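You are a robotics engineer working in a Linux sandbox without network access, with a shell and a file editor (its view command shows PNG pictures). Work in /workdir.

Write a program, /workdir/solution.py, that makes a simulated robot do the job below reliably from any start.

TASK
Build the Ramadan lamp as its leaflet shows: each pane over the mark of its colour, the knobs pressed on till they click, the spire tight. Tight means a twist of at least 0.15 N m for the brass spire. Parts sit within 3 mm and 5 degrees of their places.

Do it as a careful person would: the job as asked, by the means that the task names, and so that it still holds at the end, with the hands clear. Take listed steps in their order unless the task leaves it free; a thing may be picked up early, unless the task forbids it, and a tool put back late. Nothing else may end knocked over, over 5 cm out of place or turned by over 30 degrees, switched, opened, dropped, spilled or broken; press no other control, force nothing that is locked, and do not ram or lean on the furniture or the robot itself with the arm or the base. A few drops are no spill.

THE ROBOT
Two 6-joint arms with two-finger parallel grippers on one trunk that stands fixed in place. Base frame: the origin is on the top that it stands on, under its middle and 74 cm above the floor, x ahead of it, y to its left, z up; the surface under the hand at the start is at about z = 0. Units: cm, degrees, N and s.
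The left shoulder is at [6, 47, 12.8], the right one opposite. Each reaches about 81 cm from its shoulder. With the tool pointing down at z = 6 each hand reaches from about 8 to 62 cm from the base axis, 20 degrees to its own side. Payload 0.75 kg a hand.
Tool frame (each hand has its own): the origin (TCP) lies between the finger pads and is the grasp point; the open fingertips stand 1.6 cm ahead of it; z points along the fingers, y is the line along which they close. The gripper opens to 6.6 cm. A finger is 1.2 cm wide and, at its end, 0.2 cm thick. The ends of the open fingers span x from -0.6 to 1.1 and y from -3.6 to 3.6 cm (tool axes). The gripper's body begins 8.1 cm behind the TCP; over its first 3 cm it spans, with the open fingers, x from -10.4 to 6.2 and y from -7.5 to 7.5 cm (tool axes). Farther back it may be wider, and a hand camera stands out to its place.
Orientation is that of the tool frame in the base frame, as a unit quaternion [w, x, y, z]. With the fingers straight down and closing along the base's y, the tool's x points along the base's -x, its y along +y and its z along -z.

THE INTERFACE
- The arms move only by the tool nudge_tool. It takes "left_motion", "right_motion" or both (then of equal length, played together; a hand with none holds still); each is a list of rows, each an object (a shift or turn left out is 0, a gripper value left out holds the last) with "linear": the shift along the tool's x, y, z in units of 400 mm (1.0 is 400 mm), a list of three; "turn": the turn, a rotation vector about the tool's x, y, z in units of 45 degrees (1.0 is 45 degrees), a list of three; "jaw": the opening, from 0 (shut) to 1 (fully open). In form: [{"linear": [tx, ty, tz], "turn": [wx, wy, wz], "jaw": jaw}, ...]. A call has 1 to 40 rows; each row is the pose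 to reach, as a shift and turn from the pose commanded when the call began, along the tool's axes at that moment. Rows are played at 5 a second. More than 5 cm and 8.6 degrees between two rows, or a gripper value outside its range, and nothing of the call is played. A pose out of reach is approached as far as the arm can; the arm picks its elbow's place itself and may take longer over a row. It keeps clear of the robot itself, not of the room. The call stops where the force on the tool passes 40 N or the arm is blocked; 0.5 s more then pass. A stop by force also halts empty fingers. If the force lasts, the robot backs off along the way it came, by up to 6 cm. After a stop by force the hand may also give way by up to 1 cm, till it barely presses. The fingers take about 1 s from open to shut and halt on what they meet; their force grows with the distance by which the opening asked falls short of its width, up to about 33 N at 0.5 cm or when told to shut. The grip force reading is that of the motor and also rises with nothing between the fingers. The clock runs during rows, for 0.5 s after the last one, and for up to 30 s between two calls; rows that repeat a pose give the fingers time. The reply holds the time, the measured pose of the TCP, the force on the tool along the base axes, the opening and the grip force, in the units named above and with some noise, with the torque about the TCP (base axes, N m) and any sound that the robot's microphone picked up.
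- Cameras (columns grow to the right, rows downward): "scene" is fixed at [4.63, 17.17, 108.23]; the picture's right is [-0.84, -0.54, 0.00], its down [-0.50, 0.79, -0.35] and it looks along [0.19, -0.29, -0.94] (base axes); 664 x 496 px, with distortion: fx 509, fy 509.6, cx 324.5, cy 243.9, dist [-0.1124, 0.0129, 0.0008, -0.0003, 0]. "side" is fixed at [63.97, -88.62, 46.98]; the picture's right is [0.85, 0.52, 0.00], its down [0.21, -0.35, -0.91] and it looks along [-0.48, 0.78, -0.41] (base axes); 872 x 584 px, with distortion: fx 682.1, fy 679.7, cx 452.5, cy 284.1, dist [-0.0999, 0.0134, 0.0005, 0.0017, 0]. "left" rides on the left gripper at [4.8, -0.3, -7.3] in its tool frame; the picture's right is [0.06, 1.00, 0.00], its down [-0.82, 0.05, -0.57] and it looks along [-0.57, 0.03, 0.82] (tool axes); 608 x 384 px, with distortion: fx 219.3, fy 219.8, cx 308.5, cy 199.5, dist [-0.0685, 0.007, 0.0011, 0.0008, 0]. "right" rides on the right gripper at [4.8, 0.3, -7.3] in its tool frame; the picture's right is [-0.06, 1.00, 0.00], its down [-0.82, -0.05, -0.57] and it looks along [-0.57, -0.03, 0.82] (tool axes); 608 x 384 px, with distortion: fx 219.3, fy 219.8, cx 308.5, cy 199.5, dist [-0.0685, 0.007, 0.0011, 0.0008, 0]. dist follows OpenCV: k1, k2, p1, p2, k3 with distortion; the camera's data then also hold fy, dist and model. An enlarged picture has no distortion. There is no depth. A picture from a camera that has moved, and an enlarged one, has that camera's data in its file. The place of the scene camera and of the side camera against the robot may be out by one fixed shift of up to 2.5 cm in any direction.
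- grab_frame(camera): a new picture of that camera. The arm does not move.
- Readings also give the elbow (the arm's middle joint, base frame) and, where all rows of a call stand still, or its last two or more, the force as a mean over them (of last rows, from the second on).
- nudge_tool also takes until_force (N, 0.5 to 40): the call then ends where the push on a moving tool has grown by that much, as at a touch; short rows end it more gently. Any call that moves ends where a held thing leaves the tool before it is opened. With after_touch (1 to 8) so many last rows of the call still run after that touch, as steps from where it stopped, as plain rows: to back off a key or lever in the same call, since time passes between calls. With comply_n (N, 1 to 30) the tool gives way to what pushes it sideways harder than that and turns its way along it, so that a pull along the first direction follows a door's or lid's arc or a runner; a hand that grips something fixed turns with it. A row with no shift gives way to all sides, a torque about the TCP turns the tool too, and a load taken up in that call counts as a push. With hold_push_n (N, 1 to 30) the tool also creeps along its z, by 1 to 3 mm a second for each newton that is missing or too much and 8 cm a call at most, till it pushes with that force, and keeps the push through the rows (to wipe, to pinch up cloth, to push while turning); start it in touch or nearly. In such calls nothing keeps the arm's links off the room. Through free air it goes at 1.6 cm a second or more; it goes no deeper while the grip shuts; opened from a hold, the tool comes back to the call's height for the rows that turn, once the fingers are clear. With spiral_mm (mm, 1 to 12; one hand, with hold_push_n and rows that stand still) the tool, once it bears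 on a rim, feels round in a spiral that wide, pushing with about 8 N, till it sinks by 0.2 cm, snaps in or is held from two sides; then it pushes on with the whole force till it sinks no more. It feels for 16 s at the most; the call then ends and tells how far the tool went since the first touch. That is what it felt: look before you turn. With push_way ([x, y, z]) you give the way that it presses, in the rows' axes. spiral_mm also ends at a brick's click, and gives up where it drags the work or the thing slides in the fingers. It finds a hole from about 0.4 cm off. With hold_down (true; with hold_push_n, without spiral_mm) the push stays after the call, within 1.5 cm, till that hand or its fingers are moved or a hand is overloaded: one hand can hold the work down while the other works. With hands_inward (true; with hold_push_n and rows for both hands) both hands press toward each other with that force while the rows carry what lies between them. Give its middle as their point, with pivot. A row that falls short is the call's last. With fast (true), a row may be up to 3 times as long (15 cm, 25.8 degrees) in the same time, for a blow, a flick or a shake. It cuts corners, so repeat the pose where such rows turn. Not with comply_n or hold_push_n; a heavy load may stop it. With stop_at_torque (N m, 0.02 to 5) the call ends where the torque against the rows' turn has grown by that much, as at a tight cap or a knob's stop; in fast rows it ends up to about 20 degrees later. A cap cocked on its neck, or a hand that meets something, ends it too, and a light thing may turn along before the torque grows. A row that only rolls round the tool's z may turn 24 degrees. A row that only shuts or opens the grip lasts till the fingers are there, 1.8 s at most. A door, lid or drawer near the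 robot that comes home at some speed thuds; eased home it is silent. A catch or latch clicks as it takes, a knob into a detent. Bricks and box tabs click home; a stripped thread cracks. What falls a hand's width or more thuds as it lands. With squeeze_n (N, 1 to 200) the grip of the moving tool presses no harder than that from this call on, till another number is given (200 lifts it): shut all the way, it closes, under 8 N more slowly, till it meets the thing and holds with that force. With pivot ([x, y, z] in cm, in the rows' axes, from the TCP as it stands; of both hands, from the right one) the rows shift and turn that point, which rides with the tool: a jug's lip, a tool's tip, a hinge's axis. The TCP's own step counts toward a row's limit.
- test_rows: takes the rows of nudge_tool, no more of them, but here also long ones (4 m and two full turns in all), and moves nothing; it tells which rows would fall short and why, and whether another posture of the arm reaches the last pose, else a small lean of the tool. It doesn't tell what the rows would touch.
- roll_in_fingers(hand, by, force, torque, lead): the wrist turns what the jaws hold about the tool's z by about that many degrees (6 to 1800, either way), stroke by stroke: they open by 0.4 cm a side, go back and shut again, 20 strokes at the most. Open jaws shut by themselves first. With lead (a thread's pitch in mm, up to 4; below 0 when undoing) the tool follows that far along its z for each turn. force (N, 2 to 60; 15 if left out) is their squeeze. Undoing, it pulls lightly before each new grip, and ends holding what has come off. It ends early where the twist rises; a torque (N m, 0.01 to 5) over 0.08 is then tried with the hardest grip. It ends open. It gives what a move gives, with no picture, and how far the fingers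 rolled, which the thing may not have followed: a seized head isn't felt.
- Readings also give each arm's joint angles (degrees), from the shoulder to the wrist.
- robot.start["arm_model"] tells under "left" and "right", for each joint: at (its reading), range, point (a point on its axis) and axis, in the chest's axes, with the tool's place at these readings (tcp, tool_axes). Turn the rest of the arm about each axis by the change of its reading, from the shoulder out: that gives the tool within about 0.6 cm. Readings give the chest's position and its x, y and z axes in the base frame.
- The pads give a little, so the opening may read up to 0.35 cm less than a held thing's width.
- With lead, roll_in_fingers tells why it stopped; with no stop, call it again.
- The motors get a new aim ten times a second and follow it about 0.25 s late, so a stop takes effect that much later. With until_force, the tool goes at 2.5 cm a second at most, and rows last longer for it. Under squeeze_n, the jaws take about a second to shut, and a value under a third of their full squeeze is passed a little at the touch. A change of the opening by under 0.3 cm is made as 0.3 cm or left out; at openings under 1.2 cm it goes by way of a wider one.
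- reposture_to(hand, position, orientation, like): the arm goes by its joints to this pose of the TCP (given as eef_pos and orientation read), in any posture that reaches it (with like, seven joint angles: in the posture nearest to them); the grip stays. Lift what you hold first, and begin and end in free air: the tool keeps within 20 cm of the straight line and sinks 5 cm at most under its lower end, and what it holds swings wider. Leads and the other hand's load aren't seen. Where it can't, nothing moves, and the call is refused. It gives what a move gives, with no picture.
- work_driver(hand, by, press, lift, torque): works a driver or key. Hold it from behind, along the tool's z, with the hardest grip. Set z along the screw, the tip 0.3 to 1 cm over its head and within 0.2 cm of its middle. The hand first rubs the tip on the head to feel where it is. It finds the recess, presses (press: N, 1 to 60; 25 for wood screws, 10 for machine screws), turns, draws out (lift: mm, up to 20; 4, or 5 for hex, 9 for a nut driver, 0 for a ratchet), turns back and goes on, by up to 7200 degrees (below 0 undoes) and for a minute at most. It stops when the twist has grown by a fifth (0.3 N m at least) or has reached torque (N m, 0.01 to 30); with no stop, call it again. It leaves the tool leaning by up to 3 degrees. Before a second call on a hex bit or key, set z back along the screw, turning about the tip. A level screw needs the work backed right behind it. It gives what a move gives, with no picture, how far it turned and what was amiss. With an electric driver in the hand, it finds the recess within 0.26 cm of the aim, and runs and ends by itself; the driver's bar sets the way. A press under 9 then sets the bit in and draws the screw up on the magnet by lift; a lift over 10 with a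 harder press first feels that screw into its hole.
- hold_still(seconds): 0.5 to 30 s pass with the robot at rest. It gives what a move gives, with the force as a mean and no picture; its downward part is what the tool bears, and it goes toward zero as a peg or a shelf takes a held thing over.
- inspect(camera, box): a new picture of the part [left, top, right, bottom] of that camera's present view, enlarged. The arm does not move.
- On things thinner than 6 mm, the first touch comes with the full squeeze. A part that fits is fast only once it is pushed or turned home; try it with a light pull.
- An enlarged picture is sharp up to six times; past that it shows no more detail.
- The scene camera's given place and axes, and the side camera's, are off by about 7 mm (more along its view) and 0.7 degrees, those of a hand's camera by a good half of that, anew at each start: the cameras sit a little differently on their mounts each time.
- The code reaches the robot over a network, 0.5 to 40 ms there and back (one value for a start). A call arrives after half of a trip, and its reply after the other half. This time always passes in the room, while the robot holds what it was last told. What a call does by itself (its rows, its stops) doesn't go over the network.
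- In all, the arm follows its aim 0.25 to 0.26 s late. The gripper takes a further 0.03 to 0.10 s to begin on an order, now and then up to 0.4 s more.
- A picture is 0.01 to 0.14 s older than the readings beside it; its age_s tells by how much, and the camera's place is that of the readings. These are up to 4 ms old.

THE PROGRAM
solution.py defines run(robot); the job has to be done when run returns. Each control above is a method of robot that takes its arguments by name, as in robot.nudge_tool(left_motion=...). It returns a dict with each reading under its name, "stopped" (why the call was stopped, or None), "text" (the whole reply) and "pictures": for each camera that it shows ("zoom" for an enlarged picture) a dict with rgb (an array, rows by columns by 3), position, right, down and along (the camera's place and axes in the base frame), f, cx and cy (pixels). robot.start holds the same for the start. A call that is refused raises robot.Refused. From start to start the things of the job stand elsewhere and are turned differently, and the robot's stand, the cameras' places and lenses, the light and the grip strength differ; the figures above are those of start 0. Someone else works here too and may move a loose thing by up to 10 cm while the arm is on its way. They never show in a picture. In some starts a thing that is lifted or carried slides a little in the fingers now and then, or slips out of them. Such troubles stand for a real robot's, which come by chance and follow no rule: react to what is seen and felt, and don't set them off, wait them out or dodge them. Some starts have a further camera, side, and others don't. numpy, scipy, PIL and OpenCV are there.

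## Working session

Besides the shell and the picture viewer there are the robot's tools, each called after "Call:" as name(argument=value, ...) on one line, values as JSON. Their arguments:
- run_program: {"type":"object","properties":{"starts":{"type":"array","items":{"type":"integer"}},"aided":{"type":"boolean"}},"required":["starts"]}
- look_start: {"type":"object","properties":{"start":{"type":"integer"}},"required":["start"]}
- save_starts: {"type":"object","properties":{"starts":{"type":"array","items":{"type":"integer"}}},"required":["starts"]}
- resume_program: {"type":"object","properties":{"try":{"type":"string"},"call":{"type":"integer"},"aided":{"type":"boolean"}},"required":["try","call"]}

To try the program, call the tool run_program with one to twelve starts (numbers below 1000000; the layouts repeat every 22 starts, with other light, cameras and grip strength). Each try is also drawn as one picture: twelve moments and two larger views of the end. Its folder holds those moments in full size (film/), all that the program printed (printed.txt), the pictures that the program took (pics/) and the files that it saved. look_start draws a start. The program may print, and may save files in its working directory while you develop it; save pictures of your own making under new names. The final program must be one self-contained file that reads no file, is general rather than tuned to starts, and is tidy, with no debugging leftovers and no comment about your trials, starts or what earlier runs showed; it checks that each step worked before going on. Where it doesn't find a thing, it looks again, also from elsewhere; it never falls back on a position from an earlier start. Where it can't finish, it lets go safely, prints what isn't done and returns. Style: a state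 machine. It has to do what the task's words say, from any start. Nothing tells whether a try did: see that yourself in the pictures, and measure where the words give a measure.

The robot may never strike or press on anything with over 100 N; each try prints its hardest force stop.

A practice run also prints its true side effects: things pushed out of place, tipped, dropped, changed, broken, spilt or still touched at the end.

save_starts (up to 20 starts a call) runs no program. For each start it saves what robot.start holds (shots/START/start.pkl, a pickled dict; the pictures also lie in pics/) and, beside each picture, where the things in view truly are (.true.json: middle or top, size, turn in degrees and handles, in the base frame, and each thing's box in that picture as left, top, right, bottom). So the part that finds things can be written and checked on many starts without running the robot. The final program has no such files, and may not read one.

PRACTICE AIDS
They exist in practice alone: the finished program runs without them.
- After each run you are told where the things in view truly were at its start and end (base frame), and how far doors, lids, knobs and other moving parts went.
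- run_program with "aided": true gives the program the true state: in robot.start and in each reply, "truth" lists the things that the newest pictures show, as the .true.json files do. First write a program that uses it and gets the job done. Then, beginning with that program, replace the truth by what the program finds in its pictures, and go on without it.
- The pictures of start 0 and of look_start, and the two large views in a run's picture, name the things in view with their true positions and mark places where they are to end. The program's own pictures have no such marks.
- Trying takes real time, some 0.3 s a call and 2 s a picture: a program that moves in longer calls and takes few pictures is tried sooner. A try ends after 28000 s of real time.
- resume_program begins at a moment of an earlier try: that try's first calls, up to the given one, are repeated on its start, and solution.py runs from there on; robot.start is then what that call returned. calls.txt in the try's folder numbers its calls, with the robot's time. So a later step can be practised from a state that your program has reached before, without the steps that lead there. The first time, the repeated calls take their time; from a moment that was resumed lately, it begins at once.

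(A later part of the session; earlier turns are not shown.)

```bash
cd /workdir && cat src/e2_things.py src/f_bench.py
```

```text
from e_room import *

# ------------------------------------------------------------------------------------------ things


class Rest:
    """One way in which a shape lies on a flat top."""

    def __init__(self, shape, level, tipped=np.eye(4), yaws=(0, 0)):
        """level is the height at which it is looked for, yaws the range of turns that look different."""
        corners = carry(tipped, shape.corners)
        self.pose = shift(*-carry(tipped, shape.middle)[:2], -corners[:, 2].min()) @ tipped
        self.shape, self.level = shape, level
        step = min(20, np.degrees(0.5 / shape.radius))
        self.yaws = np.linspace(*yaws, int(np.ptp(yaws) / step) + 1, endpoint=False)
        self.few_yaws = np.linspace(*yaws, int(np.ptp(yaws) / 61) + 1, endpoint=False)

    def stencil(self, yaw):
        """Weights for the map's cells: positive within the shape, negative round it."""
        points = carry(turn(Z, yaw) @ self.pose, self.shape.skin(0.14))
        half = int(norm(points[:, :2]).max() / CELL) + 7
        inside = np.zeros((2 * half + 1,) * 2, np.float32)
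        inside[tuple(np.round(points[points[:, 2] > self.level - 0.1, :2].T / CELL).astype(int) + half)] = 1
        ring = cv2.dilate(inside, disc(1.0)) - cv2.dilate(inside, disc(0.2))
        return inside / inside.sum() - ring / ring.sum()


@dataclass(eq=False)
class Grip:
    pose: np.ndarray  # of the tool in the part's axes
    width: float
    opening: float
    cost: float
    final: bool  # whether the part may be fitted in this grip


def grips(point, depth, width, tilts, axes=(np.eye(4),), plays=(1.3, 0.6), cost=0.0, final=180):
    """Grips that close along the y of the axes and lean about it, the fingertips reaching depth past the point."""
    return [Grip(shift(*point) @ base @ turn(Y, 180 + tilt) @ shift(-PAD[0], 0, depth - PAD[2]), width, width + play,
                 cost + (play < 1), abs(tilt) <= final) for base in axes for tilt in tilts for play in plays]


def fan(widest, step):
    return np.arange(-widest, widest + 1, step)


@dataclass(eq=False)
class Kind:
    name: str
    shape: Shape
    colour: str
    rests: list
    twins: np.ndarray = None  # the turns that leave it as it was
    grips: list = None
    count: int = 1


@dataclass(eq=False)
class Thing:
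    kind: Kind
    pose: np.ndarray
    setbacks: int = 0

    @property
    def middle(self):
        return carry(self.pose, self.kind.shape.middle)

    @property
    def support(self):
        """The height of its lowest point."""
        return carry(self.pose, self.kind.shape.corners)[:, 2].min()

    @property
    def body(self):
        return self.kind.shape, self.pose


def kind_of(name, shape, colour, rests, *more, **options):
    return Kind(name, shape, colour, [Rest(shape, *rest) for rest in rests], *more, **options)


UPRIGHT, LYING = np.eye(4), turn(Y, 90)
ROUND, SIXFOLD, TWOFOLD = (turn(Z, np.arange(0, 360, step)) for step in (15, 60, 180))
PANE_RESTS = [(8.4, UPRIGHT, (0, 180)), (0.2, turn(X, 90), (0, 180))]
PANE_GRIPS = grips((0, 0, 7.9), 1.0, 0.3, fan(30, 10), plays=[1.8])

leaflet = kind_of("leaflet", LEAFLET, "white", [(0, UPRIGHT, (-20, 20))])
frame = kind_of("frame", FRAME, "brass", [(2.0, UPRIGHT, (0, 60))])
rack = kind_of("rack", RACK, "wood or glass", [(1.1, UPRIGHT, (0, 180))])
board = kind_of("board", BOARD, "wood", [(1.1, UPRIGHT, (0, 180))])
candle = kind_of("candle", CANDLE, "white", [(6.3,), (1.5, LYING, (0, 360))], ROUND,
                 grips((0, 0, 6), 0.9, 3, fan(75, 15)))
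red_pane = kind_of("red pane", PANE, "red", PANE_RESTS, TWOFOLD, PANE_GRIPS, count=3)
green_pane = kind_of("green pane", PANE, "green", PANE_RESTS, TWOFOLD, PANE_GRIPS, count=3)
collar = kind_of("collar", COLLAR, "brass", [(0.5, UPRIGHT, (0, 60))], SIXFOLD,
                 grips((0, 5.65, 0.55), 0.35, 2.5, fan(20, 10), TWOFOLD))
knob = kind_of("knob", KNOB, "brass", [(0.65, LYING, (0, 360)), (1.1,)], ROUND,
               grips((0, 0, 0.85), 0.38, 1.3, fan(120, 15))
               + grips((0, 0, 1.2), 0.42, 2.4, [0], turn(X, [90, -90]), cost=2, final=-1), count=6)
dome = kind_of("dome", DOME, "brass", [(2.0, UPRIGHT, (0, 60)), (4.5, turn(Y, 114.6) @ turn(Z, 30), (0, 360))], SIXFOLD,
               grips((0, 0, 6.45), 0.6, 2.2, fan(70, 10), turn(Z, [0, 15, 30, 45]), plays=[1.5]))
blue_bead = kind_of("blue bead", BLUE_BEAD, "blue", [(1.1,), (1.5, LYING, (0, 360))], ROUND,
                    grips((0, 0, 1.1), 0.55, 3, fan(90, 15)))
white_bead = kind_of("white bead", WHITE_BEAD, "white", [(0.8,), (1.1, LYING, (0, 360))], ROUND,
                     grips((0, 0, 0.8), 0.42, 2.2, fan(90, 15)))
spire = kind_of("spire", SPIRE, "brass", [(1.25, LYING, (0, 360)), (1.1, turn(Y, 112.5), (0, 360)), (1.0,)], ROUND,
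                grips((0, 0, 0.76), 0.48, 2.5, np.outer([1, -1], [18, 34, 38, 52, 56, 72, 90, 112]).ravel(), final=0)
                + grips((-PAD[0], 0, 0.76), 0.48, 2.5, [0]))  # with its axis on that of the wrist
FITTINGS = leaflet, board, rack
KINDS = leaflet, frame, collar, dome, board, rack, red_pane, green_pane, candle, spire, blue_bead, white_bead, knob


@dataclass(eq=False)
class Seat:
    """The place of a part on the part that guides it."""
    kind: Kind
    base: Kind
    place: np.ndarray
    entry: float  # how far above its place the part meets its guide
    thing: Thing = None  # the part that sits there
    done: bool = False


def seats_of_lamp(pane_kinds):
    """The leaflet's steps in their order; within a step the order is free."""
    return [[Seat(candle, frame, shift(z=DECK), 1.26)],
            [Seat(kind, frame, side @ shift(0, PANE_PLANE, DECK), POST_TOP - DECK) for kind, side in zip(pane_kinds, SIXFOLD)],
            [Seat(collar, frame, shift(z=POST_TOP), PIN_TOP - POST_TOP)],
            [Seat(knob, frame, corner @ shift(PIN_CIRCLE, 0, POST_TOP + 1), 0.9) for corner in SIXFOLD],
            [Seat(dome, collar, shift(z=0.3), 0.7)],
            [Seat(blue_bead, dome, shift(z=7.2), 4.5)],
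            [Seat(white_bead, dome, shift(z=9.4), 2.3)],
            [Seat(spire, dome, shift(z=11), 0.7)]]
from e2_things import *

# --------------------------------------------------------------------------------------- the bench

WHOLE_TABLE = [(x, y * side) for side in (1, -1) for y, row in ((48, (54, 37, 20)), (28, (3, 20, 37, 54)), (6, (54, 37, 20, 3)))
               for x in row]


def places_round(point, radius):
    return point[:2] + radius * np.array([(0, 0), (1, 0), (0.3, 1), (-0.8, 0.6), (-0.8, -0.6), (0.3, -1)])


def unseen_ground():
    """Heights to keep above while the table has not been looked at."""
    x, y = np.moveaxis(map_points(), -1, 0)
    return np.maximum(16 + 2.2 * np.maximum(x - 50, 0), robot_ground())


def robot_ground():
    """Heights of the camera mast and of the arms' feet."""
    x, y = np.moveaxis(map_points(), -1, 0)
    mast, foot = np.hypot(np.maximum(x, 0), y), np.hypot(np.maximum(x - 6, 0), abs(y) - 47)
    return np.select([mast < 2.6, mast < 3.7, mast < 4.9, (foot < 5.5) & (x > 0), foot < 6.9, foot < 10.6],
                     [99, 12, 7, 21, 9.5, 1.0], 0).astype(np.float32)


class Bench:
    """What is known of the table, and the arms' safe ways over it."""

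    def __init__(self, robot):
        self.left, self.right = self.arms = [Arm(robot, "left"), Arm(robot, "right")]
        self.ground = unseen_ground()
        self.table = None  # a mask of its top on the map
        self.things = []
        self.haze = np.zeros(CELLS, np.float32)  # heights that a lost thing may reach
        self.setbacks = 0  # since the last part was fitted

    def whims(self, shape):
        """Random costs, so that a choice that has failed is not made again and again."""
        return np.random.default_rng().random(shape) * min(0.6 * self.setbacks, 3)

    def forget(self, thing):
        self.things.remove(thing)
        self.haze[footprint(*thing.body, 10)] = thing.kind.shape.corners[:, 2].max() + WOOD_TOP

    def lacks(self, kind):
        return kind.count - sum(thing.kind is kind for thing in self.things)

    def the(self, kind):
        return next(thing for thing in self.things if thing.kind is kind)

    def pose_of(self, seat):
        return self.the(seat.base).pose @ seat.place

    def set_down(self, thing):
        """Gives a thing the height of the top that lies under it."""
        cell = cells(thing.middle)
        on_wood = any(footprint(*other.body, 0)[cell] for other in self.things if other.kind in (board, rack))
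        top = WOOD_TOP if on_wood else min(self.ground[cell], WOOD_TOP) if thing.kind is collar else robot_ground()[cell]
        thing.pose = shift(z=top - thing.support) @ thing.pose

    def other(self, arm):
        return self.right if arm is self.left else self.left

    def bodies(self, *without):
        return [thing.body for thing in self.things if thing not in without]

    def obstacles(self, *without):
        return Obstacles(np.maximum(self.ground, self.haze), self.bodies(*without, self.left.held, self.right.held))

    def roomy(self, arm, alone=False):
        """A test for joint readings at which the arm and its load may travel."""
        obstacles, other = self.obstacles(), self.other(arm)
        load = carry(arm.grip, arm.held.kind.shape.skin(1.0)) if arm.held else None
        points = coarse_points(other, other.q)
        least = 0 if alone else min(ARMS_APART, apart(arm, arm.q, points) - 0.4)
        return lambda q: is_clear(arm, q, obstacles, load) & (apart(arm, q, points) > least)

    def back_out(self, arm):
        """Raises the hand, straight up if it can, till it has room to travel."""
        roomy, tool = self.roomy(arm, alone=True), arm.tool
        homeward = unit((arm.shoulder - tool)[:3, 3] * (1, 1, 0))
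        for way in (UP, unit(UP - tool[:3, 2]), unit(UP + homeward), homeward):
            poses = shift(*np.outer(way, np.arange(0, 24, 0.7))) @ tool
            q = arm.solve(poses)
            good = roomy(q) & np.logical_and.accumulate(np.isfinite(q).all(1))
            if good[0]:
                return
            if good.any():
                return arm.step_to(poses[good.argmax()])

    def go(self, arm, q):
        self.back_out(arm)
        ends = [[end, *arm.solve(shift(z=[4, 9, 15]) @ arm.links(end)[2])] for end in (arm.q, q)]
        arm.follow(find_route(*ends, self.roomy(arm)))

    def come_to(self, arm, tool, way, distance):
        """Brings the hand to a distance from a pose, travelling the last of it along the way toward that pose."""
        poses = shift(*np.outer(way, distance + np.arange(0, 22, 0.5))) @ tool
        q = arm.solve(poses)
        good = self.roomy(arm)(q) & np.logical_and.accumulate(allowed(q))
        if not good.any():
            raise Setback("no room for the hand to come in")
        first = good.argmax()
        first += first > 0 and good[first + 1:first + 2].any()
        self.go(arm, q[first])
        arm.settle(poses[first], 0.25, tries=2)
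        if first:
            arm.step_to(poses[0], 1.0)

    def park(self, arm):
        side = np.sign(arm.shoulder[1, 3])
        q = arm.solve(shift(26, 42 * side, 29) @ turn(Y, 180))
        if abs(q - arm.q).max() > 5:
            self.go(arm, q)

    def viewpoints(self, arm, point, distances, slants, pitch=24):
        """Joint readings and camera poses that show a point in the part of the picture above the fingers."""
        distance, slant, azimuth, roll = grid(distances, slants, np.arange(0, 360, 30), np.arange(0, 360, 30))
        cameras = (shift(*point) @ turn(Z, azimuth) @ turn(Y, slant) @ shift(z=distance) @ turn(X, 180)
                   @ turn(Z, roll) @ turn(X, -pitch))[(slant > 0) | (azimuth == 0)]
        q = arm.solve(cameras @ inv(arm.eye))
        return q[allowed(q)], cameras[allowed(q)]

    def face(self, arm, thing, distances, slants, liking=lambda ways: 0, strokes=(0,)):
        """Moves a camera to where it sees most of a thing; liking rates the directions from the thing to it.
        It leaves room for the other hand to rise and sink by the strokes."""
        q, cameras = self.viewpoints(arm, thing.middle, distances, slants)
        other = self.other(arm)
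        swept = carry(shift(z=strokes), coarse_points(other, other.q))
        places, place = np.unique(cameras[:, :3, 3].round(2), axis=0, return_inverse=True)
        points = carry(thing.pose, thing.kind.shape.skin(thing.kind.shape.radius / 2))
        blockers = self.bodies(thing) + other.bodies
        hidden = np.array([np.any([shape.hides(shift(*-eye) @ pose, points - eye) for shape, pose in blockers], 0).mean()
                           for eye in places])
        rays = cameras[:, :3, 3] - thing.middle
        cost = (4 * hidden + self.whims(len(places)) / 3)[place.ravel()] + norm(rays) / 15 + norm(q - arm.q) / 500 - liking(unit(rays))
        roomy = self.roomy(arm)
        for batch in np.array_split(q[np.argsort(cost)], len(q) // 60 + 1):
            for choice in batch[roomy(batch) & (apart(arm, batch, swept) > ARMS_APART + 0.5)][:1]:
                return self.go(arm, choice)
        raise Setback(f"the {arm.side} camera cannot face the {thing.kind.name}")

    def take_over(self, arm, opening=JAW):
        """Makes an empty hand ready for work, with the other one out of its way."""
        self.back_out(arm)
        self.park(self.other(arm))
        arm.set_jaw(opening)

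    def sweep(self, places=WHOLE_TABLE):
        """Wide pictures of these places on the table."""
        views = []
        for place in places:
            arm = self.left if place[1] > 0 else self.right
            arm = self.other(arm) if arm.held else arm
            self.take_over(arm)
            q, cameras = self.viewpoints(arm, (*place, 0), [34, 38], [0, 10, 20, 30], 28)
            cost = norm(cameras[:, :2, 3] - place) + 15 * abs(cameras[:, 0, 0]) + 0.03 * norm(q - arm.q)
            q = q[np.argsort(cost + 4 * self.whims(len(q)))[:150]]
            for choice in q[self.roomy(arm)(q)][:1]:
                self.go(arm, choice)
                views.append(photograph(arm))
        return views


def seen_from_above(view, image, height):
    """A picture of a view laid onto the map at a height."""
    lens = np.array([[view.focal, 0, view.centre[0]], [0, view.focal, view.centre[1]], [0, 0, 1]])
    plane = np.array([[0, CELL, CORNER[0]], [CELL, 0, CORNER[1]], [0, 0, height], [0, 0, 1]])
    return cv2.warpPerspective(image, lens @ inv(view.pose)[:3] @ plane, CELLS[::-1], flags=cv2.INTER_LINEAR | cv2.WARP_INVERSE_MAP)


def spot_frame(views):
    """The frame is the only brass thing that fills a disc as wide as its deck."""
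    guesses = []
    for view in views:
        brass = seen_from_above(view, view.tint("brass"), DECK - 1)
        filled = cv2.filter2D(brass, -1, disc(6.6) / disc(6.6).sum())
        cell = np.unravel_index(filled.argmax(), CELLS)
        guesses.append((filled[cell], CORNER + CELL * np.array(cell), view))
    found = []
    for _, place, view in sorted(guesses, key=lambda guess: -guess[0])[:4]:
        for yaw in (0, 20, 40):
            found.append(measure_frame(view, shift(*place) @ turn(Z, yaw), 1.0, 8))
    pose, share = max(found, key=lambda result: result[1])
    if share < 0.25:
        raise Setback("the frame is not to be seen")
    return shift(*pose[:2, 3]) @ turn(Z, heading(pose[:3, 0]))


def measure_frame(view, pose, doubt, yaw_doubt):
    spread = np.array([doubt, doubt, doubt, 2 * doubt, 2 * doubt, yaw_doubt])
    pose, _ = match_outline(FRAME, "brass", pose, [view], spread, pose @ shift(z=5), blurs=(1.2, 0.6, 0.3, 0.15)[int(doubt < 1):])
    return match_edges(FRAME, pose, view, spread, pose @ shift(z=5))


def fit_errors(sightings, frame):
    """Sets the arms' errors so that all sightings (view, frame's pose in the camera's axes) agree.

    Gives the frame's pose and each sighting's misfit in cm.
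    """
    marks = hexagon([(7, 0), (5.6, PIN_TOP)]).reshape(-1, 3)
    arms = list(dict.fromkeys(view.arm for view, _ in sightings))
    doubts = np.array([[0.2] * 3 + [0.3] * 3, [2.0] * 6, [1.5] * 6, [0.4] * 3 + [0.6] * 3])

    def misfits(x):
        pose = frame @ motion(np.c_[x[:, :2], np.zeros((len(x), 3)), x[:, 2]])
        rows = []
        for view, seen in sightings:
            errors = x[:, 3:].reshape(len(x), -1, 4, 6)[:, arms.index(view.arm)] * doubts
            camera = view.arm.links(view.q, errors)[2] @ view.arm.mount @ motion(errors[:, 3])
            expected, wanted = carry(inv(camera) @ pose, marks), carry(seen, marks)
            rows.append((expected[..., :2] / expected[..., 2:] - wanted[:, :2] / wanted[:, 2:]) * wanted[:, 2:])
        return np.stack(rows, 1).reshape(len(x), len(sightings), -1)

    x = least_squares(lambda x: np.c_[misfits(x).reshape(len(x), -1) / 0.03, x[:, 3:]], 3 + 24 * len(arms), 4)
    for arm, errors in zip(arms, x[3:].reshape(-1, 4, 6) * doubts):
        arm.errors = errors
    return frame @ shift(x[0], x[1]) @ turn(Z, x[2]), np.sqrt(np.mean(misfits(x[None])[0] ** 2, 1))


def calibrate(bench, pose):
    """Finds each arm's errors from pictures of the frame, taken in very different postures.

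    Gives the frame's pose and the views.
    """
    sightings = []
    for arm in bench.arms[::-1]:
        bench.take_over(arm)
        q, _ = bench.viewpoints(arm, carry(pose, (0, 0, 6)), [28, 35], [0, 15, 30, 45], 22)
        q = q[bench.roomy(arm)(q)]
        chosen, seen = [q[norm(q - q.mean(0)).argmin()]], 0
        while len(chosen) < 9:
            chosen.append(q[(norm((q[:, None] - chosen) * (2, 1.5, 1.2, 1, 1, 0.4)).min(1) + 10 * bench.whims(len(q))).argmax()])
        while chosen:
            bench.go(arm, chosen.pop(norm(np.array(chosen) - arm.q).argmin()))
            view = photograph(arm, carry(pose, (0, 0, 6)), 12 if seen < 2 else 10)
            found, share = measure_frame(view, pose, *((1.5, 4) if seen < 3 else (0.5, 1.5)))
            note("cal", arm.side, round(share, 2))
            if share > 0.5:
                sightings.append((view, inv(view.pose) @ found))
                pose, misfits = fit_errors(sightings, pose)
                seen += 1
        if seen < 7 or misfits.max() > 0.1:
            raise Setback("the pictures of the frame do not agree")
    note("calibrated", six_of(pose), misfits)
    return pose, [view for view, _ in sightings]


def read_marks(views, pose):
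    """How red the mark on each side of the frame is, from -1 for green to 1."""
    redness = []
    for side in pose @ SIXFOLD:
        points, total, weight = carry(side, [(x, 6.76, 3.11) for x in np.linspace(-1.5, 1.5, 7)]), 0, 30
        for view in views:
            size = unit(view.pose[:3, 3] - points[3]) @ side[:3, 1] * view.scale(points[3])
            shown = view.inside(view.pixels(points)) & ~view.hidden(points, view.blockers)
            if size > 3.5 and shown.any():
                total += size * sample((view.tint("red") - view.tint("green")).astype(np.float32), view.pixels(points[shown])).sum()
                weight += size * shown.sum()
        redness.append(total / weight)
    return np.array(redness)
```

```bash
cd /workdir && cat src/g_survey.py src/h_plan.py
```

```text
from f_bench import *

# -------------------------------------------------------------------------------------- the survey


class Survey:
    """Maps of where several views agree on a colour."""

    def __init__(self, views):
        self.views, self.masks = views, [view.uncovered([]) for view in views]
        self.tints, self.search = {}, robot_ground() < 2
        x, y = np.moveaxis(map_points(), -1, 0)
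        self.weights = []
        for view in views:
            ahead = (x - view.pose[0, 3]) * view.pose[0, 2] + (y - view.pose[1, 3]) * view.pose[1, 2] - view.pose[2, 3] * view.pose[2, 2]
            near = np.exp(-((x - view.pose[0, 3]) ** 2 + (y - view.pose[1, 3]) ** 2) / (2 * 22 ** 2))
            self.weights.append((near * (ahead > 12)).astype(np.float32))

    def cover(self, *bodies):
        """Leaves out of the views what is already known."""
        self.masks = [mask & view.uncovered(bodies) for view, mask in zip(self.views, self.masks)]

    def agreement(self, colour, height):
        if colour not in self.tints:
            self.tints = {colour: [np.log(0.12 + 0.88 * view.tint(colour)).astype(np.float32) for view in self.views]}
        total = np.zeros(CELLS + (2,), np.float32)
        for view, tint, mask, weight in zip(self.views, self.tints[colour], self.masks, self.weights):
            total += seen_from_above(view, np.dstack([tint * mask, mask]), height) * weight[..., None]
        return (np.exp((total[..., 0] + 0.06 * np.log(0.12)) / (total[..., 1] + 0.06)) - 0.12) / 0.88 * self.search

    def table(self):
        """A mask of the table's top."""
        _, labels, stats, _ = cv2.connectedComponentsWithStats((self.agreement("table", 0) > 0.3).astype(np.uint8))
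        top = (labels == 1 + stats[1:, cv2.CC_STAT_AREA].argmax()).astype(np.uint8)
        outline = cv2.convexHull(cv2.findNonZero(cv2.morphologyEx(top, cv2.MORPH_OPEN, disc(2))))
        return cv2.fillConvexPoly(top * 0, outline, 1) > 0

    def candidates(self, kind):
        """Likely poses for a kind of thing, the best first."""
        best, poses, choice = np.zeros(CELLS, np.float32), [], np.zeros(CELLS, int)
        for rest, support in itertools.product(kind.rests, (0,) if kind in (frame, *FITTINGS) else (0, WOOD_TOP)):
            shares = self.agreement(kind.colour, support + rest.level).astype(np.float32)
            for yaw in rest.yaws:
                score = cv2.filter2D(shares, -1, rest.stencil(yaw), borderType=cv2.BORDER_CONSTANT)
                score *= 1 if rest is kind.rests[0] else 0.88
                choice[score > best] = len(poses)
                best = np.maximum(best, score)
                poses.append(shift(z=support) @ turn(Z, yaw) @ rest.pose)
        while best.max() > 0.28:
            cell = np.unravel_index(best.argmax(), CELLS)
            pose = shift(*CORNER + CELL * np.array(cell)) @ poses[choice[cell]]
            self.score = best.max()
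            yield pose
            best[footprint(kind.shape, pose, 0.2 + 0.5 * min(kind.shape.radius, 4))] = 0

    def nearest_views(self, point, count):
        def shows(view, mask):
            pixel = view.pixels(point)
            return view.inside(pixel, 8) and mask[int(pixel[1]), int(pixel[0])]
        showing = [view for view, mask in zip(self.views, self.masks) if shows(view, mask)]
        return sorted(showing, key=lambda view: norm(view.pose[:3, 3] - point))[:count]


def recognise(thing, views, others, doubt, afresh=False):
    """Fits a resting thing to the views; afresh, in every way that it may lie. Gives its pose and the overlap."""
    kind, poses = thing.kind, [thing.pose]

    def fit(pose, blurs, yaw_doubt):
        spread = np.array([doubt, doubt, 0, 0, 0, yaw_doubt])
        return match_outline(kind.shape, kind.colour, pose, views, spread, shift(*carry(pose, kind.shape.middle)), others, blurs)[0]

    alike = [(shape, pose) for shape, pose in others if shape not in (BOARD, RACK)]
    if afresh:
        poses += [shift(*thing.middle[:2], thing.support) @ turn(Z, yaw) @ rest.pose for rest in kind.rests for yaw in rest.few_yaws]
        poses = np.array([fit(pose, (0.3,), 20) for pose in poses])
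        poses = poses[np.argsort(-overlap(kind.shape, kind.colour, poses, views, alike))[:3]]
    blurs = [blur for blur in (0.8, 0.4, 0.2, 0.1) if blur <= max(doubt, 0.2)]
    poses = [fit(pose, blurs, 30 * doubt / kind.shape.radius) for pose in poses]
    overlaps = overlap(kind.shape, kind.colour, poses, views, alike)
    return poses[overlaps.argmax()], overlaps.max()


def take_stock(bench, views):
    """Adds to the bench the things that the views show and that it lacks."""
    survey, first = Survey(views), bench.table is None
    if first:
        bench.table = survey.table()
    survey.search &= bench.table
    survey.cover(*[thing.body for thing in bench.things if thing.kind not in (board, rack)])
    for kind in filter(bench.lacks, KINDS):
        for pose in itertools.islice(survey.candidates(kind), kind.count + 3):
            thing, fits = Thing(kind, pose), 1
            if kind is rack and any(norm(other.middle - thing.middle) < 8 for other in bench.things if other.kind is board):
                continue
            if kind not in (collar, *FITTINGS):
                bench.set_down(thing)
            if kind.shape not in (PANE, LEAFLET, RACK):
                thing.pose, fits = recognise(thing, survey.nearest_views(thing.middle, 3), bench.bodies(), 0.3)
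            thing.note = (survey.score, fits)
            if fits > 0.4:
                bench.things.append(thing)
                if kind not in (board, rack):
                    survey.cover(thing.body)
            if not bench.lacks(kind):
                break
    if first:
        bench.ground = robot_ground()
        wood = cv2.morphologyEx((survey.agreement("wood", 1.1) > 0.35).astype(np.uint8), cv2.MORPH_OPEN, disc(0.4)) > 0
        for thing in bench.things:
            if thing.kind is collar and thing.support > 0.5:
                bench.ground[footprint(*thing.body, 0) | wood & footprint(*thing.body, 4)] = WOOD_TOP
        off_table = cv2.dilate(bench.table.astype(np.uint8), disc(3)) == 0
        bench.ground[off_table & (map_points()[..., 0] > 18)] = 99
from g_survey import *

# -------------------------------------------------------------------------------- choosing grips

HOVER = 0.7  # the gap between a part and its guide while it is lined up
LOOK = 4.5  # how far from a grip the hand stops for a last look
HOP = 5.0  # the cost of putting a part down and gripping it anew


def away(tool):
    """The direction from which the open hand comes to a grip."""
    return unit(UP - tool[..., :3, 2])


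def lift_needed(thing, pose, obstacles):
    """How far a part has to be lifted from a pose to have room to travel."""
    lifts = np.arange(1, 22, 0.5)
    points = carry(shift(z=lifts) @ pose, thing.kind.shape.skin(1.0))
    return lifts[np.argmax((obstacles.gap(points) >= ROOM) & (points[..., 2].min(-1) >= 3))] + 0.3


def grip_costs(arm, kind, poses, lifts, obstacles, final=False):
    """The cost of each grip on a part at each of these poses, in each of the part's twin turns."""
    tools = poses[:, None, None] @ kind.twins @ np.array([grip.pose for grip in kind.grips])[:, None]
    costs = np.full(tools.shape[:3], np.inf)
    sound = (abs(tools[..., 2, 1]) < 0.12) & (tools[..., 2, 2] < 0.05) & (carry(tools, PAD)[..., 2] > 0)
    for number, grip in enumerate(kind.grips):
        which, twin = np.nonzero(sound[:, number] & (grip.final or not final))
        tool = tools[which, number, twin]
        stations = [tool, shift(*away(tool).T * LOOK) @ tool, shift(z=np.asarray(lifts)[which]) @ tool]
        q = arm.solve(np.array(stations))
        keep = np.flatnonzero(allowed(q).all(0) & np.all(np.ptp(q, axis=0) < 60, -1))
        tips, body = gaps(arm, q[0, keep], obstacles, grip.opening)
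        tips, body, keep = (values[(tips >= 0.05) & (body >= 0.8)] for values in (tips, body, keep))
        free = np.minimum(*gaps(arm, q[1, keep], obstacles, grip.opening)) >= 0.5
        margin = np.minimum(q[:, keep] - LOWEST, HIGHEST - q[:, keep]).min((0, 2), initial=99)
        cost = (grip.cost + ((180 - lean(tool[keep])) / 50) ** 2 + 3 * np.maximum(0.3 - tips, 0) + 0.7 * (MARGINS[-1] - body)
                + np.maximum(1 - margin / 15, 0) ** 2 + abs(q[0, keep, 5]) / 500
                + 1.5 * np.maximum(0.7 - off_turret(arm, tool[keep]), 0))
        costs[which[keep[free]], number, twin[keep[free]]] = cost[free]
    return costs


def free_spots(bench, thing, avoid=None):
    """Places on the table with the most room, at which a thing may be put down."""
    free = bench.table & (bench.ground == 0)
    for body in bench.bodies(thing):
        free &= ~footprint(*body, 0)
    room = cv2.distanceTransform((free if avoid is None else free & ~avoid).astype(np.uint8), cv2.DIST_L2, 5) * CELL
    points = map_points()
    reach = np.min([norm(points - arm.shoulder[:2, 3]) for arm in bench.arms], 0)
    merit = np.where((room > thing.kind.shape.radius + 1.2) & (reach < 52) & (points[..., 0] > 4), np.minimum(room, 10), -99)
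    merit -= 0.12 * norm(points - (24, 0))
    spots = []
    while merit.max() > -50 and len(spots) < 14:
        spots.append(points[np.unravel_index(merit.argmax(), CELLS)])
        merit[norm(points - spots[-1]) < 9] = -99
    return spots


@dataclass
class Move:
    """One grip on a thing: it is taken at one of its twin poses and let go at another pose."""
    arm: Arm
    thing: Thing
    grip: Grip
    twin: np.ndarray
    goal: np.ndarray  # in the axes of the seat, if there is one
    seat: Seat
    origin: np.ndarray


def plan(bench, thing, seats=(), avoid=None):
    """The first move on the cheapest way to one of the seats or, with none given, to a spot off the mask avoid."""
    kind, obstacles = thing.kind, bench.obstacles(thing)

    def costs_at(poses, final=False):
        lifts = [lift_needed(thing, pose, obstacles) for pose in poses]
        return np.array([grip_costs(arm, kind, np.array(poses), lifts, obstacles, final) for arm in bench.arms]).swapaxes(0, 1)

    def links(here, there):
        return (here.min(-1)[:, None] + there.min(-1)).min((2, 3))

    goals, start = [bench.pose_of(seat) for seat in seats], costs_at([thing.pose])
    start += bench.whims(start.shape[:3] + (1,))
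    if not np.isfinite(start).any():
        raise Setback(f"there is no room to grip the {kind.name}")
    ends = costs_at(goals, True) if seats else start[:0]
    onward = np.zeros(len(seats))
    if links(start, ends).min(initial=np.inf) > HOP + 4:
        rests = [rest for rest in kind.rests if rest is kind.rests[0] or lean(rest.pose) < 1]
        stops = [shift(*spot) @ turn(Z, yaw) @ rest.pose for spot in free_spots(bench, thing, avoid)
                 for rest in rests for yaw in rest.few_yaws if kind.shape is not PANE]
        if stops:
            costs = costs_at(stops)
            further = HOP + norm(np.array(stops)[:, :2, 3] - (24, 0)) / 25 + (links(costs, ends).min(1) if seats else 0)
            further = np.minimum(further, HOP + (links(costs, costs) + further).min(1))
            goals, ends, onward = goals + stops, np.concatenate([ends, costs]), np.concatenate([onward, further])
    totals = start.min(-1) + ends.min(-1) + onward[:, None, None]
    if not np.isfinite(totals).any():
        raise Setback(f"there is no way to bring the {kind.name} to its place")
    goal, arm, grip = np.unravel_index(totals.argmin(), totals.shape)
    plan.cost = totals.min()
    first, last = kind.twins[start[0, arm, grip].argmin()], kind.twins[ends[goal, arm, grip].argmin()]
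    goal, seat = (last, seats[goal]) if goal < len(seats) else (goals[goal] @ last, None)
    return Move(bench.arms[arm], thing, kind.grips[grip], first, goal, seat, thing.pose @ first)


# -------------------------------------------------------------------------- a site for the frame

POST_GRIPS = [shift(6.32, 0, 11.2) @ turn(Z, side) @ turn(Y, 180) @ shift(-PAD[0]) for side in (90, -90)]


def trail(pose, bearing, length):
    """The poses of the frame as the post on its x axis is pulled along a straight line, for each cm."""
    steps = np.arange(length + 1)
    lag = 2 * np.degrees(np.arctan(np.tan(np.radians(bearing) / 2) * np.exp(-steps / PIN_CIRCLE)))
    return pose @ shift(PIN_CIRCLE) @ turn(Z, bearing) @ shift(steps) @ turn(Z, -lag) @ shift(-PIN_CIRCLE)


def site_faults(bench, places):
    """By how many cm places of the frame are too far from the arm that fetches the panes, and from the other arm."""
    panes = np.mean([thing.middle for thing in bench.things if thing.kind.shape in (PANE, RACK)] or [UP], 0)
    near, far = sorted((arm.shoulder[:2, 3] for arm in bench.arms), key=lambda shoulder: norm(shoulder - panes[:2]))
    return (np.maximum(norm(places - near) - 44.5, 0) + 0.5 * np.maximum(norm(places - far) - 56, 0)
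            + np.maximum(14 - places[..., 0], 0))


def plan_pull(bench):
    """How best to draw the frame within reach: (arm, grip, its poses, the loose things in the way), or None."""
    lamp = bench.the(frame)
    if site_faults(bench, lamp.pose[:2, 3]) < 1.5:
        return None
    loose = [thing for thing in bench.things if thing.kind in (candle, knob, spire, blue_bead, white_bead)]
    fixed = ~bench.table | (bench.ground > 0)
    for body in bench.bodies(lamp, *loose):
        fixed |= footprint(*body, 0)
    room = cv2.distanceTransform((~fixed).astype(np.uint8), cv2.DIST_L2, 5) * CELL
    rim = hexagon([(7.4, 0)])[0]
    rim = np.vstack([rim, (rim + np.roll(rim, 1, 0)) / 2])
    obstacles, options = bench.obstacles(lamp), []
    for corner, bearing in itertools.product(SIXFOLD, fan(60, 10)):
        poses = trail(lamp.pose @ corner, bearing, 30)
        spare = room[cells(carry(poses, rim))].min(1)
        local = np.array([carry(inv(poses), thing.middle)[:, :2] for thing in loose]).reshape(-1, len(poses), 2)
        distance = (local @ SIXFOLD[:, :2, 1].T).max(-1) - 7.4 - np.reshape([min(t.kind.shape.radius, 2) for t in loose], (-1, 1))
        hit = np.logical_or.accumulate(distance < np.minimum(0.8, distance[:, :1] - 0.1), 1)
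        cost = (site_faults(bench, poses[:, :2, 3]) + 1.2 * hit.sum(0) + 0.4 * np.sum((distance < 3) & ~hit, 0)
                + 0.04 * np.arange(len(poses)) + abs(bearing) / 60 + 0.3 * np.maximum(2.5 - spare, 0))
        cost[np.logical_or.accumulate(spare < min(1.0, spare[0] - 0.2))] = np.inf
        for arm, grip in itertools.product(bench.arms, POST_GRIPS):
            q = arm.solve(np.array([poses @ grip, shift(z=7) @ poses @ grip]))
            good = allowed(q).all(0) & (abs(np.diff(q[0, :, 5], prepend=q[0, 0, 5])) < 40) & np.isfinite(cost)
            good[good] = np.minimum(*gaps(arm, q[0, good], obstacles, 3)) > 0.7
            last = np.where(np.logical_and.accumulate(good), cost, np.inf).argmin()
            if last > 1:
                options.append((cost[last], arm, grip, poses[:last + 1], [t for t, h in zip(loose, hit[:, last]) if h]))
    best = min(options, key=lambda option: option[0], default=None)
    if best and site_faults(bench, best[3][-1, :2, 3]) < site_faults(bench, lamp.pose[:2, 3]) - 0.7:
        return best[1:]
```

```bash
cd /workdir && cat src/i_skills.py src/j_machine.py
```

```text
from h_plan import *

# ------------------------------------------------------------------------------- handling the parts

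RESTING = np.array([0.15, 0.15, 0.03, 1.0, 1.0, 3.0])  # doubts in cm and degrees: about a thing that rests,
IN_FINGERS = np.array([0.3, 0.08, 0.3, 0.8, 4.0, 1.0])  # about a thing in the fingers, along the tool's axes,
ARM_DOUBT = np.array([0.12, 0.12, 0.12, 0.25, 0.25, 0.3])  # and about where a calibrated arm is
SLIDE = [1.5, 0.2, 1.5, 0, 30, 0]  # how far a part is looked for that may have slid in the fingers


class Lost(Setback):
    """A thing is not where it was believed to be."""

    def __init__(self, thing):
        super().__init__(f"the {thing.kind.name} is not where it was")
        self.thing = thing


def locate(bench, arm, thing, doubt, afresh=False):
    """Measures a resting thing with the arm's camera from where that is; gives how far its pose has changed."""
    shape, before = thing.kind.shape, thing.pose
    view = photograph(arm, thing.middle, shape.radius + 1.5 + doubt)
    others = bench.bodies(thing)
    pose, fits = recognise(thing, [view], others, doubt, afresh)
    pose, share = match_edges(shape, pose, view, RESTING, shift(*carry(pose, shape.middle)), others)
    note("locate", thing.kind.name, round(fits, 2), round(share, 2), carry(pose, shape.middle), round(lean(pose)), view=view, bodies=[(shape, pose)])
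    if fits < (0.3 if shape is PANE else 0.55):
        raise Lost(thing)
    thing.pose = pose
    bench.set_down(thing)
    return norm(thing.middle - carry(before, shape.middle))


def examine(bench, thing):
    """A close look at a thing from above, to see where and how it lies."""
    arm = min(bench.arms, key=lambda arm: norm(arm.shoulder[:3, 3] - thing.middle))
    bench.take_over(arm)
    bench.face(arm, thing, thing.kind.shape.radius + np.array([14, 18, 24]), [0, 12, 25, 40], lambda ways: 4 * ways[:, 2])
    locate(bench, arm, thing, 0.8, afresh=thing.kind.shape.radius < 3)


def sight(bench, arms, thing, seat, axes, doubt, limits):
    """Measures a part and the lamp at its seat together, with the arms' cameras and in the first arm's reckoning.

    Gives the poses of the part and of the seat, and the share of the part's edges that the pictures bear out.
    """
    shape, base, hands = thing.kind.shape, bench.the(seat.base), bench.left.bodies + bench.right.bodies
    focus = (carry(bench.pose_of(seat), (0, 0, seat.entry)) + 2 * thing.middle) / 3
    of_part, of_base = [], []
    for arm, apart in zip(arms, ((), (2,))):
        close = photograph(arm, *((thing.middle, shape.radius + 1) if shape.radius > 3 else (focus, 3.4)))
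        wide = photograph(arm, (base.middle + focus) / 2, base.kind.shape.radius + 1)
        of_part.append(Sighting(close, shape, thing.pose, bench.bodies(thing) + hands, (0, *apart)))
        of_base += [Sighting(view, *base.body, bench.bodies(base) + hands, (1, *apart)) for view in (close, wide)]
    doubts = [(axes, doubt), (shift(*focus), 1.5 * ARM_DOUBT), (shift(*focus), ARM_DOUBT)]
    search_edges(of_base, base.pose, 1.5 * ARM_DOUBT, [1.5, 1.5, 0, 0, 0, 12], 2)
    match_together(of_base, doubts, (0.2, *FINE))
    of_part[-1].pose = of_base[-1].pose @ inv(of_base[0].pose) @ thing.pose
    search_edges(of_part, axes, doubt, limits)
    match_together(of_part + of_base, doubts, FINE)
    note("sight", thing.kind.name, six_of(inv(axes) @ of_part[0].pose @ inv(thing.pose) @ axes), "base", carry(of_base[0].pose @ inv(base.pose), focus) - focus,
         carry(of_base[-1].pose @ inv(of_base[0].pose), focus) - focus, " ".join("%.2f/%d" % (s.agreeing, s.points) for s in of_part + of_base), sightings=of_part + of_base)
    if agreeing(of_base) < 0.45 and sum(sighting.points for sighting in of_base) > 100:
        raise Lost(base)
    return of_part[0].pose, of_base[0].pose @ seat.place, agreeing(of_part)


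def watch(bench, arm, thing, seat):
    """Brings the other camera to where it sees this arm's part, and the seat, from the side."""
    other, across = bench.other(arm), arm.tool[:3, 1]
    bench.back_out(other)
    other.set_jaw(JAW)
    bench.face(other, thing, thing.kind.shape.radius + np.array([15, 20, 26, 33]), [50, 65, 80],
               lambda ways: np.minimum(abs(ways @ across), 0.8) - ways[:, 2], np.linspace(-seat.entry - HOVER, 3, 4))


def grasp(bench, move):
    """Shuts the fingers on a part that lies on the table or sits on its seat."""
    arm, thing, grip = move.arm, move.thing, move.grip
    bench.take_over(arm, grip.opening)
    thing.pose = thing.pose @ move.twin
    way = away(thing.pose @ grip.pose)
    bench.come_to(arm, thing.pose @ grip.pose, way, LOOK)
    if move.seat and move.seat.thing is thing:
        thing.pose = sight(bench, [arm], thing, move.seat, thing.pose, RESTING, [0.3, 0.3, 0, 0, 0, 0])[0]
    elif locate(bench, arm, thing, 0.4) > 0.8:
        raise Setback(f"the {thing.kind.name} has shifted")
    tool = thing.pose @ grip.pose
    reach = 0.8 + min(carry(thing.pose, thing.kind.shape.corners)[:, 2].max() - carry(tool, PAD)[2], 2.2)
    arm.step_to(shift(*way * (reach + 0.6)) @ tool, 1.2)
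    left = arm.feed(tool, way, step=0.3, push=0.6)
    arm.ease(way)
    note("at grip", round(left, 2), arm.miss(tool, PAD), arm.force)
    if left > 0.3:
        raise Setback(f"the fingers do not get down beside the {thing.kind.name}")
    off = six_of(inv(arm.tool) @ tool)
    arm.set_jaw(0)
    note("width", arm.width)
    if not -0.45 < arm.width - grip.width < 0.25 or arm.width < 0.08:
        arm.set_jaw(grip.opening)
        raise Setback(f"the fingers have not got the {thing.kind.name}")
    arm.held, arm.grip = thing, motion(off * (1, 0, 1, 0, 1, 0)) @ inv(grip.pose)


def lift(bench, arm):
    arm.step_to(shift(z=1.5) @ arm.tool, 0.6)
    bench.back_out(arm)


def let_go(bench, arm, opening):
    arm.ease()
    thing, arm.held = arm.held, None
    thing.pose = arm.tool @ arm.grip
    arm.set_jaw(opening)
    arm.step_to(shift(z=1.2) @ arm.tool, 0.6)


def put_down(bench, move):
    arm = move.arm
    tool = move.goal @ inv(arm.grip)
    bench.park(bench.other(arm))
    bench.come_to(arm, tool, UP, 1.5)
    left = arm.feed(tool, step=0.2, push=0.4, beyond=1.2)
    note("put", round(left, 2), arm.force)
    let_go(bench, arm, move.grip.opening)
    move.thing.pose = shift(*(move.thing.pose - move.goal)[:2, 3]) @ move.goal
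    bench.back_out(arm)


def line_up(bench, move, arms):
    """Measures the held part against its seat; gives the pose of the tool at which it sits there."""
    arm, thing = move.arm, move.thing
    thing.pose = arm.tool @ arm.grip
    pose, place, seen = sight(bench, arms, thing, move.seat, arm.tool @ shift(*PAD - (0, 0, 0.6)), IN_FINGERS, SLIDE)
    if len(arms) > 1:
        if seen < 0.55:
            raise Setback(f"the {thing.kind.name} is not to be made out in the fingers")
        arm.grip = inv(arm.tool) @ pose
    return place @ move.goal @ inv(arm.grip)


def insert(bench, move):
    """Lines the held part up over its seat and feeds it in; gives the pose of the tool at which it is home."""
    arm, thing, seat = move.arm, move.thing, move.seat
    arms, hover = [arm, bench.other(arm)], shift(z=seat.entry + HOVER)
    goal = bench.pose_of(seat) @ move.goal
    bench.come_to(arm, goal @ inv(arm.grip), UP, max(seat.entry + 2, PIN_TOP + 1.5 - goal[2, 3]))
    arm.step_to(hover @ line_up(bench, move, [arm]), 1.0)
    thing.pose = arm.tool @ arm.grip
    watch(bench, arm, thing, seat)
    for _ in range(4):
        tool, foot = line_up(bench, move, arms), arm.grip[:3, 3]
        arm.step_to(hover @ tool, 0.6)
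        arm.feed(shift(z=seat.entry + 0.1) @ tool, point=foot, push=0.75)
        note("over", arm.miss(tool, foot), arm.force)
        if thing.kind is spire:
            return tool
        left = arm.feed(shift(z=max(seat.entry - 0.6, 0)) @ tool, point=foot, steer=False, push=0.75)
        note("in", round(left, 2), round(arm.lead, 2), arm.miss(tool, foot), arm.force)
        if left < 0.25:
            left = arm.feed(tool, point=foot, step=0.4, steer=False, push=0.6, beyond=0.4)
            note("home", round(left, 2), round(arm.lead, 2), arm.miss(tool, foot), arm.force)
            if left < 0.45:
                return tool
        arm.ease()
        arm.step_to(hover @ tool, 0.6)
    raise Setback(f"the {thing.kind.name} does not go in")


def press(arm):
    """Presses the held knob down; gives whether it has clicked."""
    floor = arm.tool[2, 3] - 0.6
    for _ in range(16):
        if arm.clicked or arm.force[2] > 33 or arm.tool[2, 3] < floor:
            break
        before = arm.tool[2, 3]
        arm.step_to(shift(z=-0.2) @ arm.tool, 1.0)
        arm.lead += arm.tool[2, 3] - before + 0.2
        note("press", round(arm.tool[2, 3] - floor, 2), arm.force)
    return arm.clicked


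def screw(arm):
    """Turns the held spire down its thread; gives whether it is tight."""
    left = arm.feed(shift(z=-0.2) @ arm.tool, step=0.1, steer=False, push=0.3, beyond=0.5)
    note("on rod", round(left, 2), arm.lead, arm.force, arm.tool[:3, 3])
    for _ in range(4):
        report = arm.roll(by=1080, force=15, torque=0.25, lead=1.0)
        note("rolled", arm.tool[:3, 3], arm.force, arm.width, arm.q)
    return True


def is_seated(bench, arm, seat):
    """Whether both cameras show the part on its seat."""
    thing = seat.thing
    pose, place, seen = sight(bench, [arm, bench.other(arm)], thing, seat, thing.pose, RESTING * (1, 1, 5, 1, 1, 1), [0.3, 0.3, 0.8, 0, 0, 0])
    off = inv(place) @ pose
    note("seated", off[:3, 3], round(lean(off), 1), round(seen, 2))
    return seen > 0.5 and norm(off[:3, 3]) < 0.3 and lean(off) < 5


def pull_frame(bench, arm, grip, poses):
    """Slides the frame along the table by one post."""
    lamp = bench.the(frame)
    bench.take_over(arm, 3.0)
    bench.come_to(arm, poses[0] @ grip, UP, 6)
    view = photograph(arm, lamp.middle, 10)
    found, share = match_edges(FRAME, lamp.pose, view, 1.5 * ARM_DOUBT, lamp.pose)
    note("before pull", round(share, 2))
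    if share < 0.5:
        raise Lost(lamp)
    arm.step_to(shift(z=3.8) @ poses[0] @ grip, 1.0)
    if arm.feed(poses[0] @ grip, step=0.5, push=0.6) > 0.5:
        raise Setback("the fingers do not get round the post")
    arm.set_jaw(0)
    note("post", arm.width)
    try:
        for pose in [*poses[2::2][:-1], poses[-1]]:
            arm.step_to(pose @ grip, 0.7)
            note("pull", arm.miss(pose @ grip, PAD), arm.force, arm.width)
    finally:
        pose = arm.tool @ inv(grip)
        lamp.pose = shift(*pose[:2, 3]) @ turn(Z, heading(pose[:3, 0])) @ inv(poses[0]) @ lamp.pose
        arm.set_jaw(3.6)
    bench.back_out(arm)
from i_skills import *

# ------------------------------------------------------------------------------- the state machine

PATIENCE = 16  # setbacks in a row before the job is given up


class Builder:
    """Each state is a method that does one step and gives the next state."""

    def __init__(self, robot):
        self.bench = Bench(robot)
        self.steps = []  # the leaflet's steps, each a list of seats
        self.marks = None  # how red each side's mark is
        self.pulls = 0
        self.task = None  # the part to fetch, its seats and a mask of the ground to keep off
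        self.move = None
        self.trouble = None
        self.last_seen = None  # the place of the thing that was lost last

    @property
    def seats(self):
        return sum(self.steps, [])

    def run(self, state, refusal):
        while state:
            note("state", state.__name__, machine=self)
            try:
                state = state()
            except (Setback, refusal) as trouble:
                note("SETBACK", trouble)
                self.trouble = trouble
                self.bench.setbacks += 1
                state = self.recover if self.bench.setbacks <= PATIENCE else self.finish

    def take_bearings(self):
        bench = self.bench
        views = bench.sweep()
        pose, close = calibrate(bench, spot_frame(views))
        for view in views + close:
            view.place()
        self.marks = read_marks(views + close, pose)
        reddest = np.sort(self.marks)
        if reddest[3] - reddest[2] < 0.3:
            raise Setback("the marks cannot be read")
        bench.things = [Thing(frame, pose)]
        take_stock(bench, views)
        self.steps = seats_of_lamp([red_pane if mark >= reddest[3] else green_pane for mark in self.marks])
        bench.setbacks = 0
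        note("stock", self.marks, [(kind.name, bench.lacks(kind)) for kind in KINDS if bench.lacks(kind)])
        return self.choose

    def choose(self):
        """Decides what comes next."""
        bench, seated = self.bench, [seat.thing for seat in self.seats]
        pull = self.pulls < 3 and not any(seated) and plan_pull(bench)
        if pull:
            *self.move, in_the_way = pull
            if not in_the_way:
                return self.pull
            self.task = in_the_way[0], [], np.any([footprint(FRAME, pose, 3) for pose in self.move[2][::2]], 0)
            return self.fetch
        seats = next(filter(None, ([seat for seat in step if not seat.done] for step in self.steps)), None)
        if not seats:
            return self.finish
        for seat in seats:
            if seat.thing:
                self.task = seat.thing, [seat], None
                return self.regrip
        loose = [thing for thing in bench.things if thing not in seated and any(seat.kind is thing.kind for seat in seats)]
        if not loose:
            return self.search
        thing = min(loose, key=lambda thing: thing.setbacks)
        self.task = thing, [seat for seat in seats if seat.kind is thing.kind], None
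        return self.fetch

    def pull(self):
        self.pulls += 1
        self.task = None
        pull_frame(self.bench, *self.move)
        return self.find_lamp

    def find_lamp(self):
        """Measures the frame anew, first where it should be, then round that place."""
        bench, lamp = self.bench, self.bench.the(frame)
        arm = min(bench.arms, key=lambda arm: (arm.held is not None, norm(arm.tool[:3, 3] - lamp.middle)))
        bench.take_over(arm)
        bench.face(arm, lamp, [28, 34], [15, 30])
        views, hidden = [photograph(arm, lamp.middle, 13)], [seat.thing.body for seat in self.seats if seat.thing]
        sightings = [Sighting(views[0], *lamp.body, hidden)]
        search_edges(sightings, lamp.pose, ARM_DOUBT * 2, [2, 2, 0, 0, 0, 15], 3)
        pose = sightings[0].pose
        note("lamp", six_of(pose), round(agreeing(sightings), 2), sightings=sightings)
        if agreeing(sightings) < 0.6:
            bench.haze[footprint(*lamp.body, 10)] = max(thing.middle[2] + thing.kind.shape.radius for thing in bench.things)
            views += bench.sweep(places_round(lamp.middle, 10))
            poses = spot_frame(views) @ SIXFOLD
            turned = abs(wrap(heading(poses[:, :3, 0]) - heading(lamp.pose[:3, 0])))
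            pose = poses[np.argmax([read_marks(views, pose) @ self.marks for pose in poses] - turned / 200)]
            bench.haze[:] = 0
        change = shift(*pose[:2, 3]) @ turn(Z, heading(pose[:3, 0])) @ inv(lamp.pose)
        for thing in [lamp] + [seat.thing for seat in self.seats if seat.thing]:
            thing.pose = change @ thing.pose
        return self.deliver if bench.other(arm).held else self.choose

    def search(self):
        """Looks for what is missing: round the place where it was last, or else all over the table."""
        bench, near = self.bench, self.last_seen is not None
        views = bench.sweep(places_round(self.last_seen, 9) if near else WHOLE_TABLE)
        if not near:
            seated = [seat.thing for seat in self.seats]
            bench.things = [thing for thing in bench.things if thing in seated or thing.kind in (frame, *FITTINGS)]
        take_stock(bench, views)
        self.last_seen = None
        missing = [kind.name for kind in KINDS if kind not in FITTINGS and bench.lacks(kind)]
        note("searched", near, missing)
        if missing and near:
            return self.search
        bench.haze[:] = 0
        if missing:
            raise Setback(f"the {missing[0]} is not to be found")
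        return self.choose

    def fetch(self):
        examine(self.bench, self.task[0])
        self.move = plan(self.bench, *self.task)
        note("move", self.move.arm.side, round(180 - lean(self.move.origin @ self.move.grip.pose)), round(180 - lean((self.bench.pose_of(self.move.seat) if self.move.seat else np.eye(4)) @ self.move.goal @ self.move.grip.pose)), "seat" if self.move.seat else self.move.goal[:3, 3])
        grasp(self.bench, self.move)
        lift(self.bench, self.move.arm)
        return self.deliver

    def deliver(self):
        move = self.move
        if not move.seat:
            put_down(self.bench, move)
            return self.choose
        move.arm.clicked = False
        insert(self.bench, move)
        return self.fasten

    def regrip(self):
        """Takes hold of a part that is on its seat but not yet fast."""
        self.move = plan(self.bench, *self.task)
        self.move.arm.clicked = False
        grasp(self.bench, self.move)
        return self.fasten

    def fasten(self):
        """Presses a knob home or screws the spire tight, and lets the part go."""
        bench, move = self.bench, self.move
        seat = move.seat
        seat.thing = move.thing
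        seat.done = press(move.arm) if seat.kind is knob else screw(move.arm) if seat.kind is spire else True
        let_go(bench, move.arm, move.grip.opening)
        seat.thing.pose = bench.pose_of(seat)
        bench.back_out(move.arm)
        return self.check

    def check(self):
        bench, seat = self.bench, self.move.seat
        if not is_seated(bench, self.move.arm, seat):
            note("NOT SEATED")
        if not seat.done:
            raise Setback(f"the {seat.kind.name} is not fast")
        bench.setbacks = 0
        return self.choose

    def recover(self):
        """Finds out where a setback has left things."""
        bench, lost = self.bench, getattr(self.trouble, "thing", None)
        if not self.steps:
            return self.take_bearings
        for arm in bench.arms:
            arm.ease()
            if arm.held and (isinstance(self.trouble, Dropped) or arm.width < 0.08):
                lost, arm.held = arm.held, None
                lost.pose = arm.tool @ arm.grip
        if self.task:
            self.task[0].setbacks += 1
        if lost and (lost.kind is frame or lost in [seat.thing for seat in self.seats]):
            return self.find_lamp
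        if lost:
            bench.forget(lost)
            self.last_seen = lost.middle
            return self.search
        if any(arm.held for arm in bench.arms):
            if self.move.seat and self.move.thing.setbacks % 3 == 0:
                self.move = replace(self.move, goal=self.move.origin, seat=None)
            return self.deliver
        return self.choose

    def finish(self):
        """Puts down what is still held, takes the hands away and tells what is not done."""
        bench = self.bench
        for arm in sorted(bench.arms, key=lambda arm: arm.held is None):
            for _ in range(3):
                try:
                    if arm.held:
                        put_down(bench, replace(self.move, goal=self.move.origin, seat=None))
                    bench.park(arm)
                    break
                except (Setback, arm.robot.Refused) as trouble:
                    self.trouble = trouble
        left = [seat.kind.name for seat in self.seats if not seat.done]
        if left or not self.steps:
            print(f"Not done: {', '.join(left) or 'everything'} ({self.trouble}).")
        else:
            print("The lamp is built.")


def run(robot):
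    builder = Builder(robot)
    builder.run(builder.take_bearings, robot.Refused)
```

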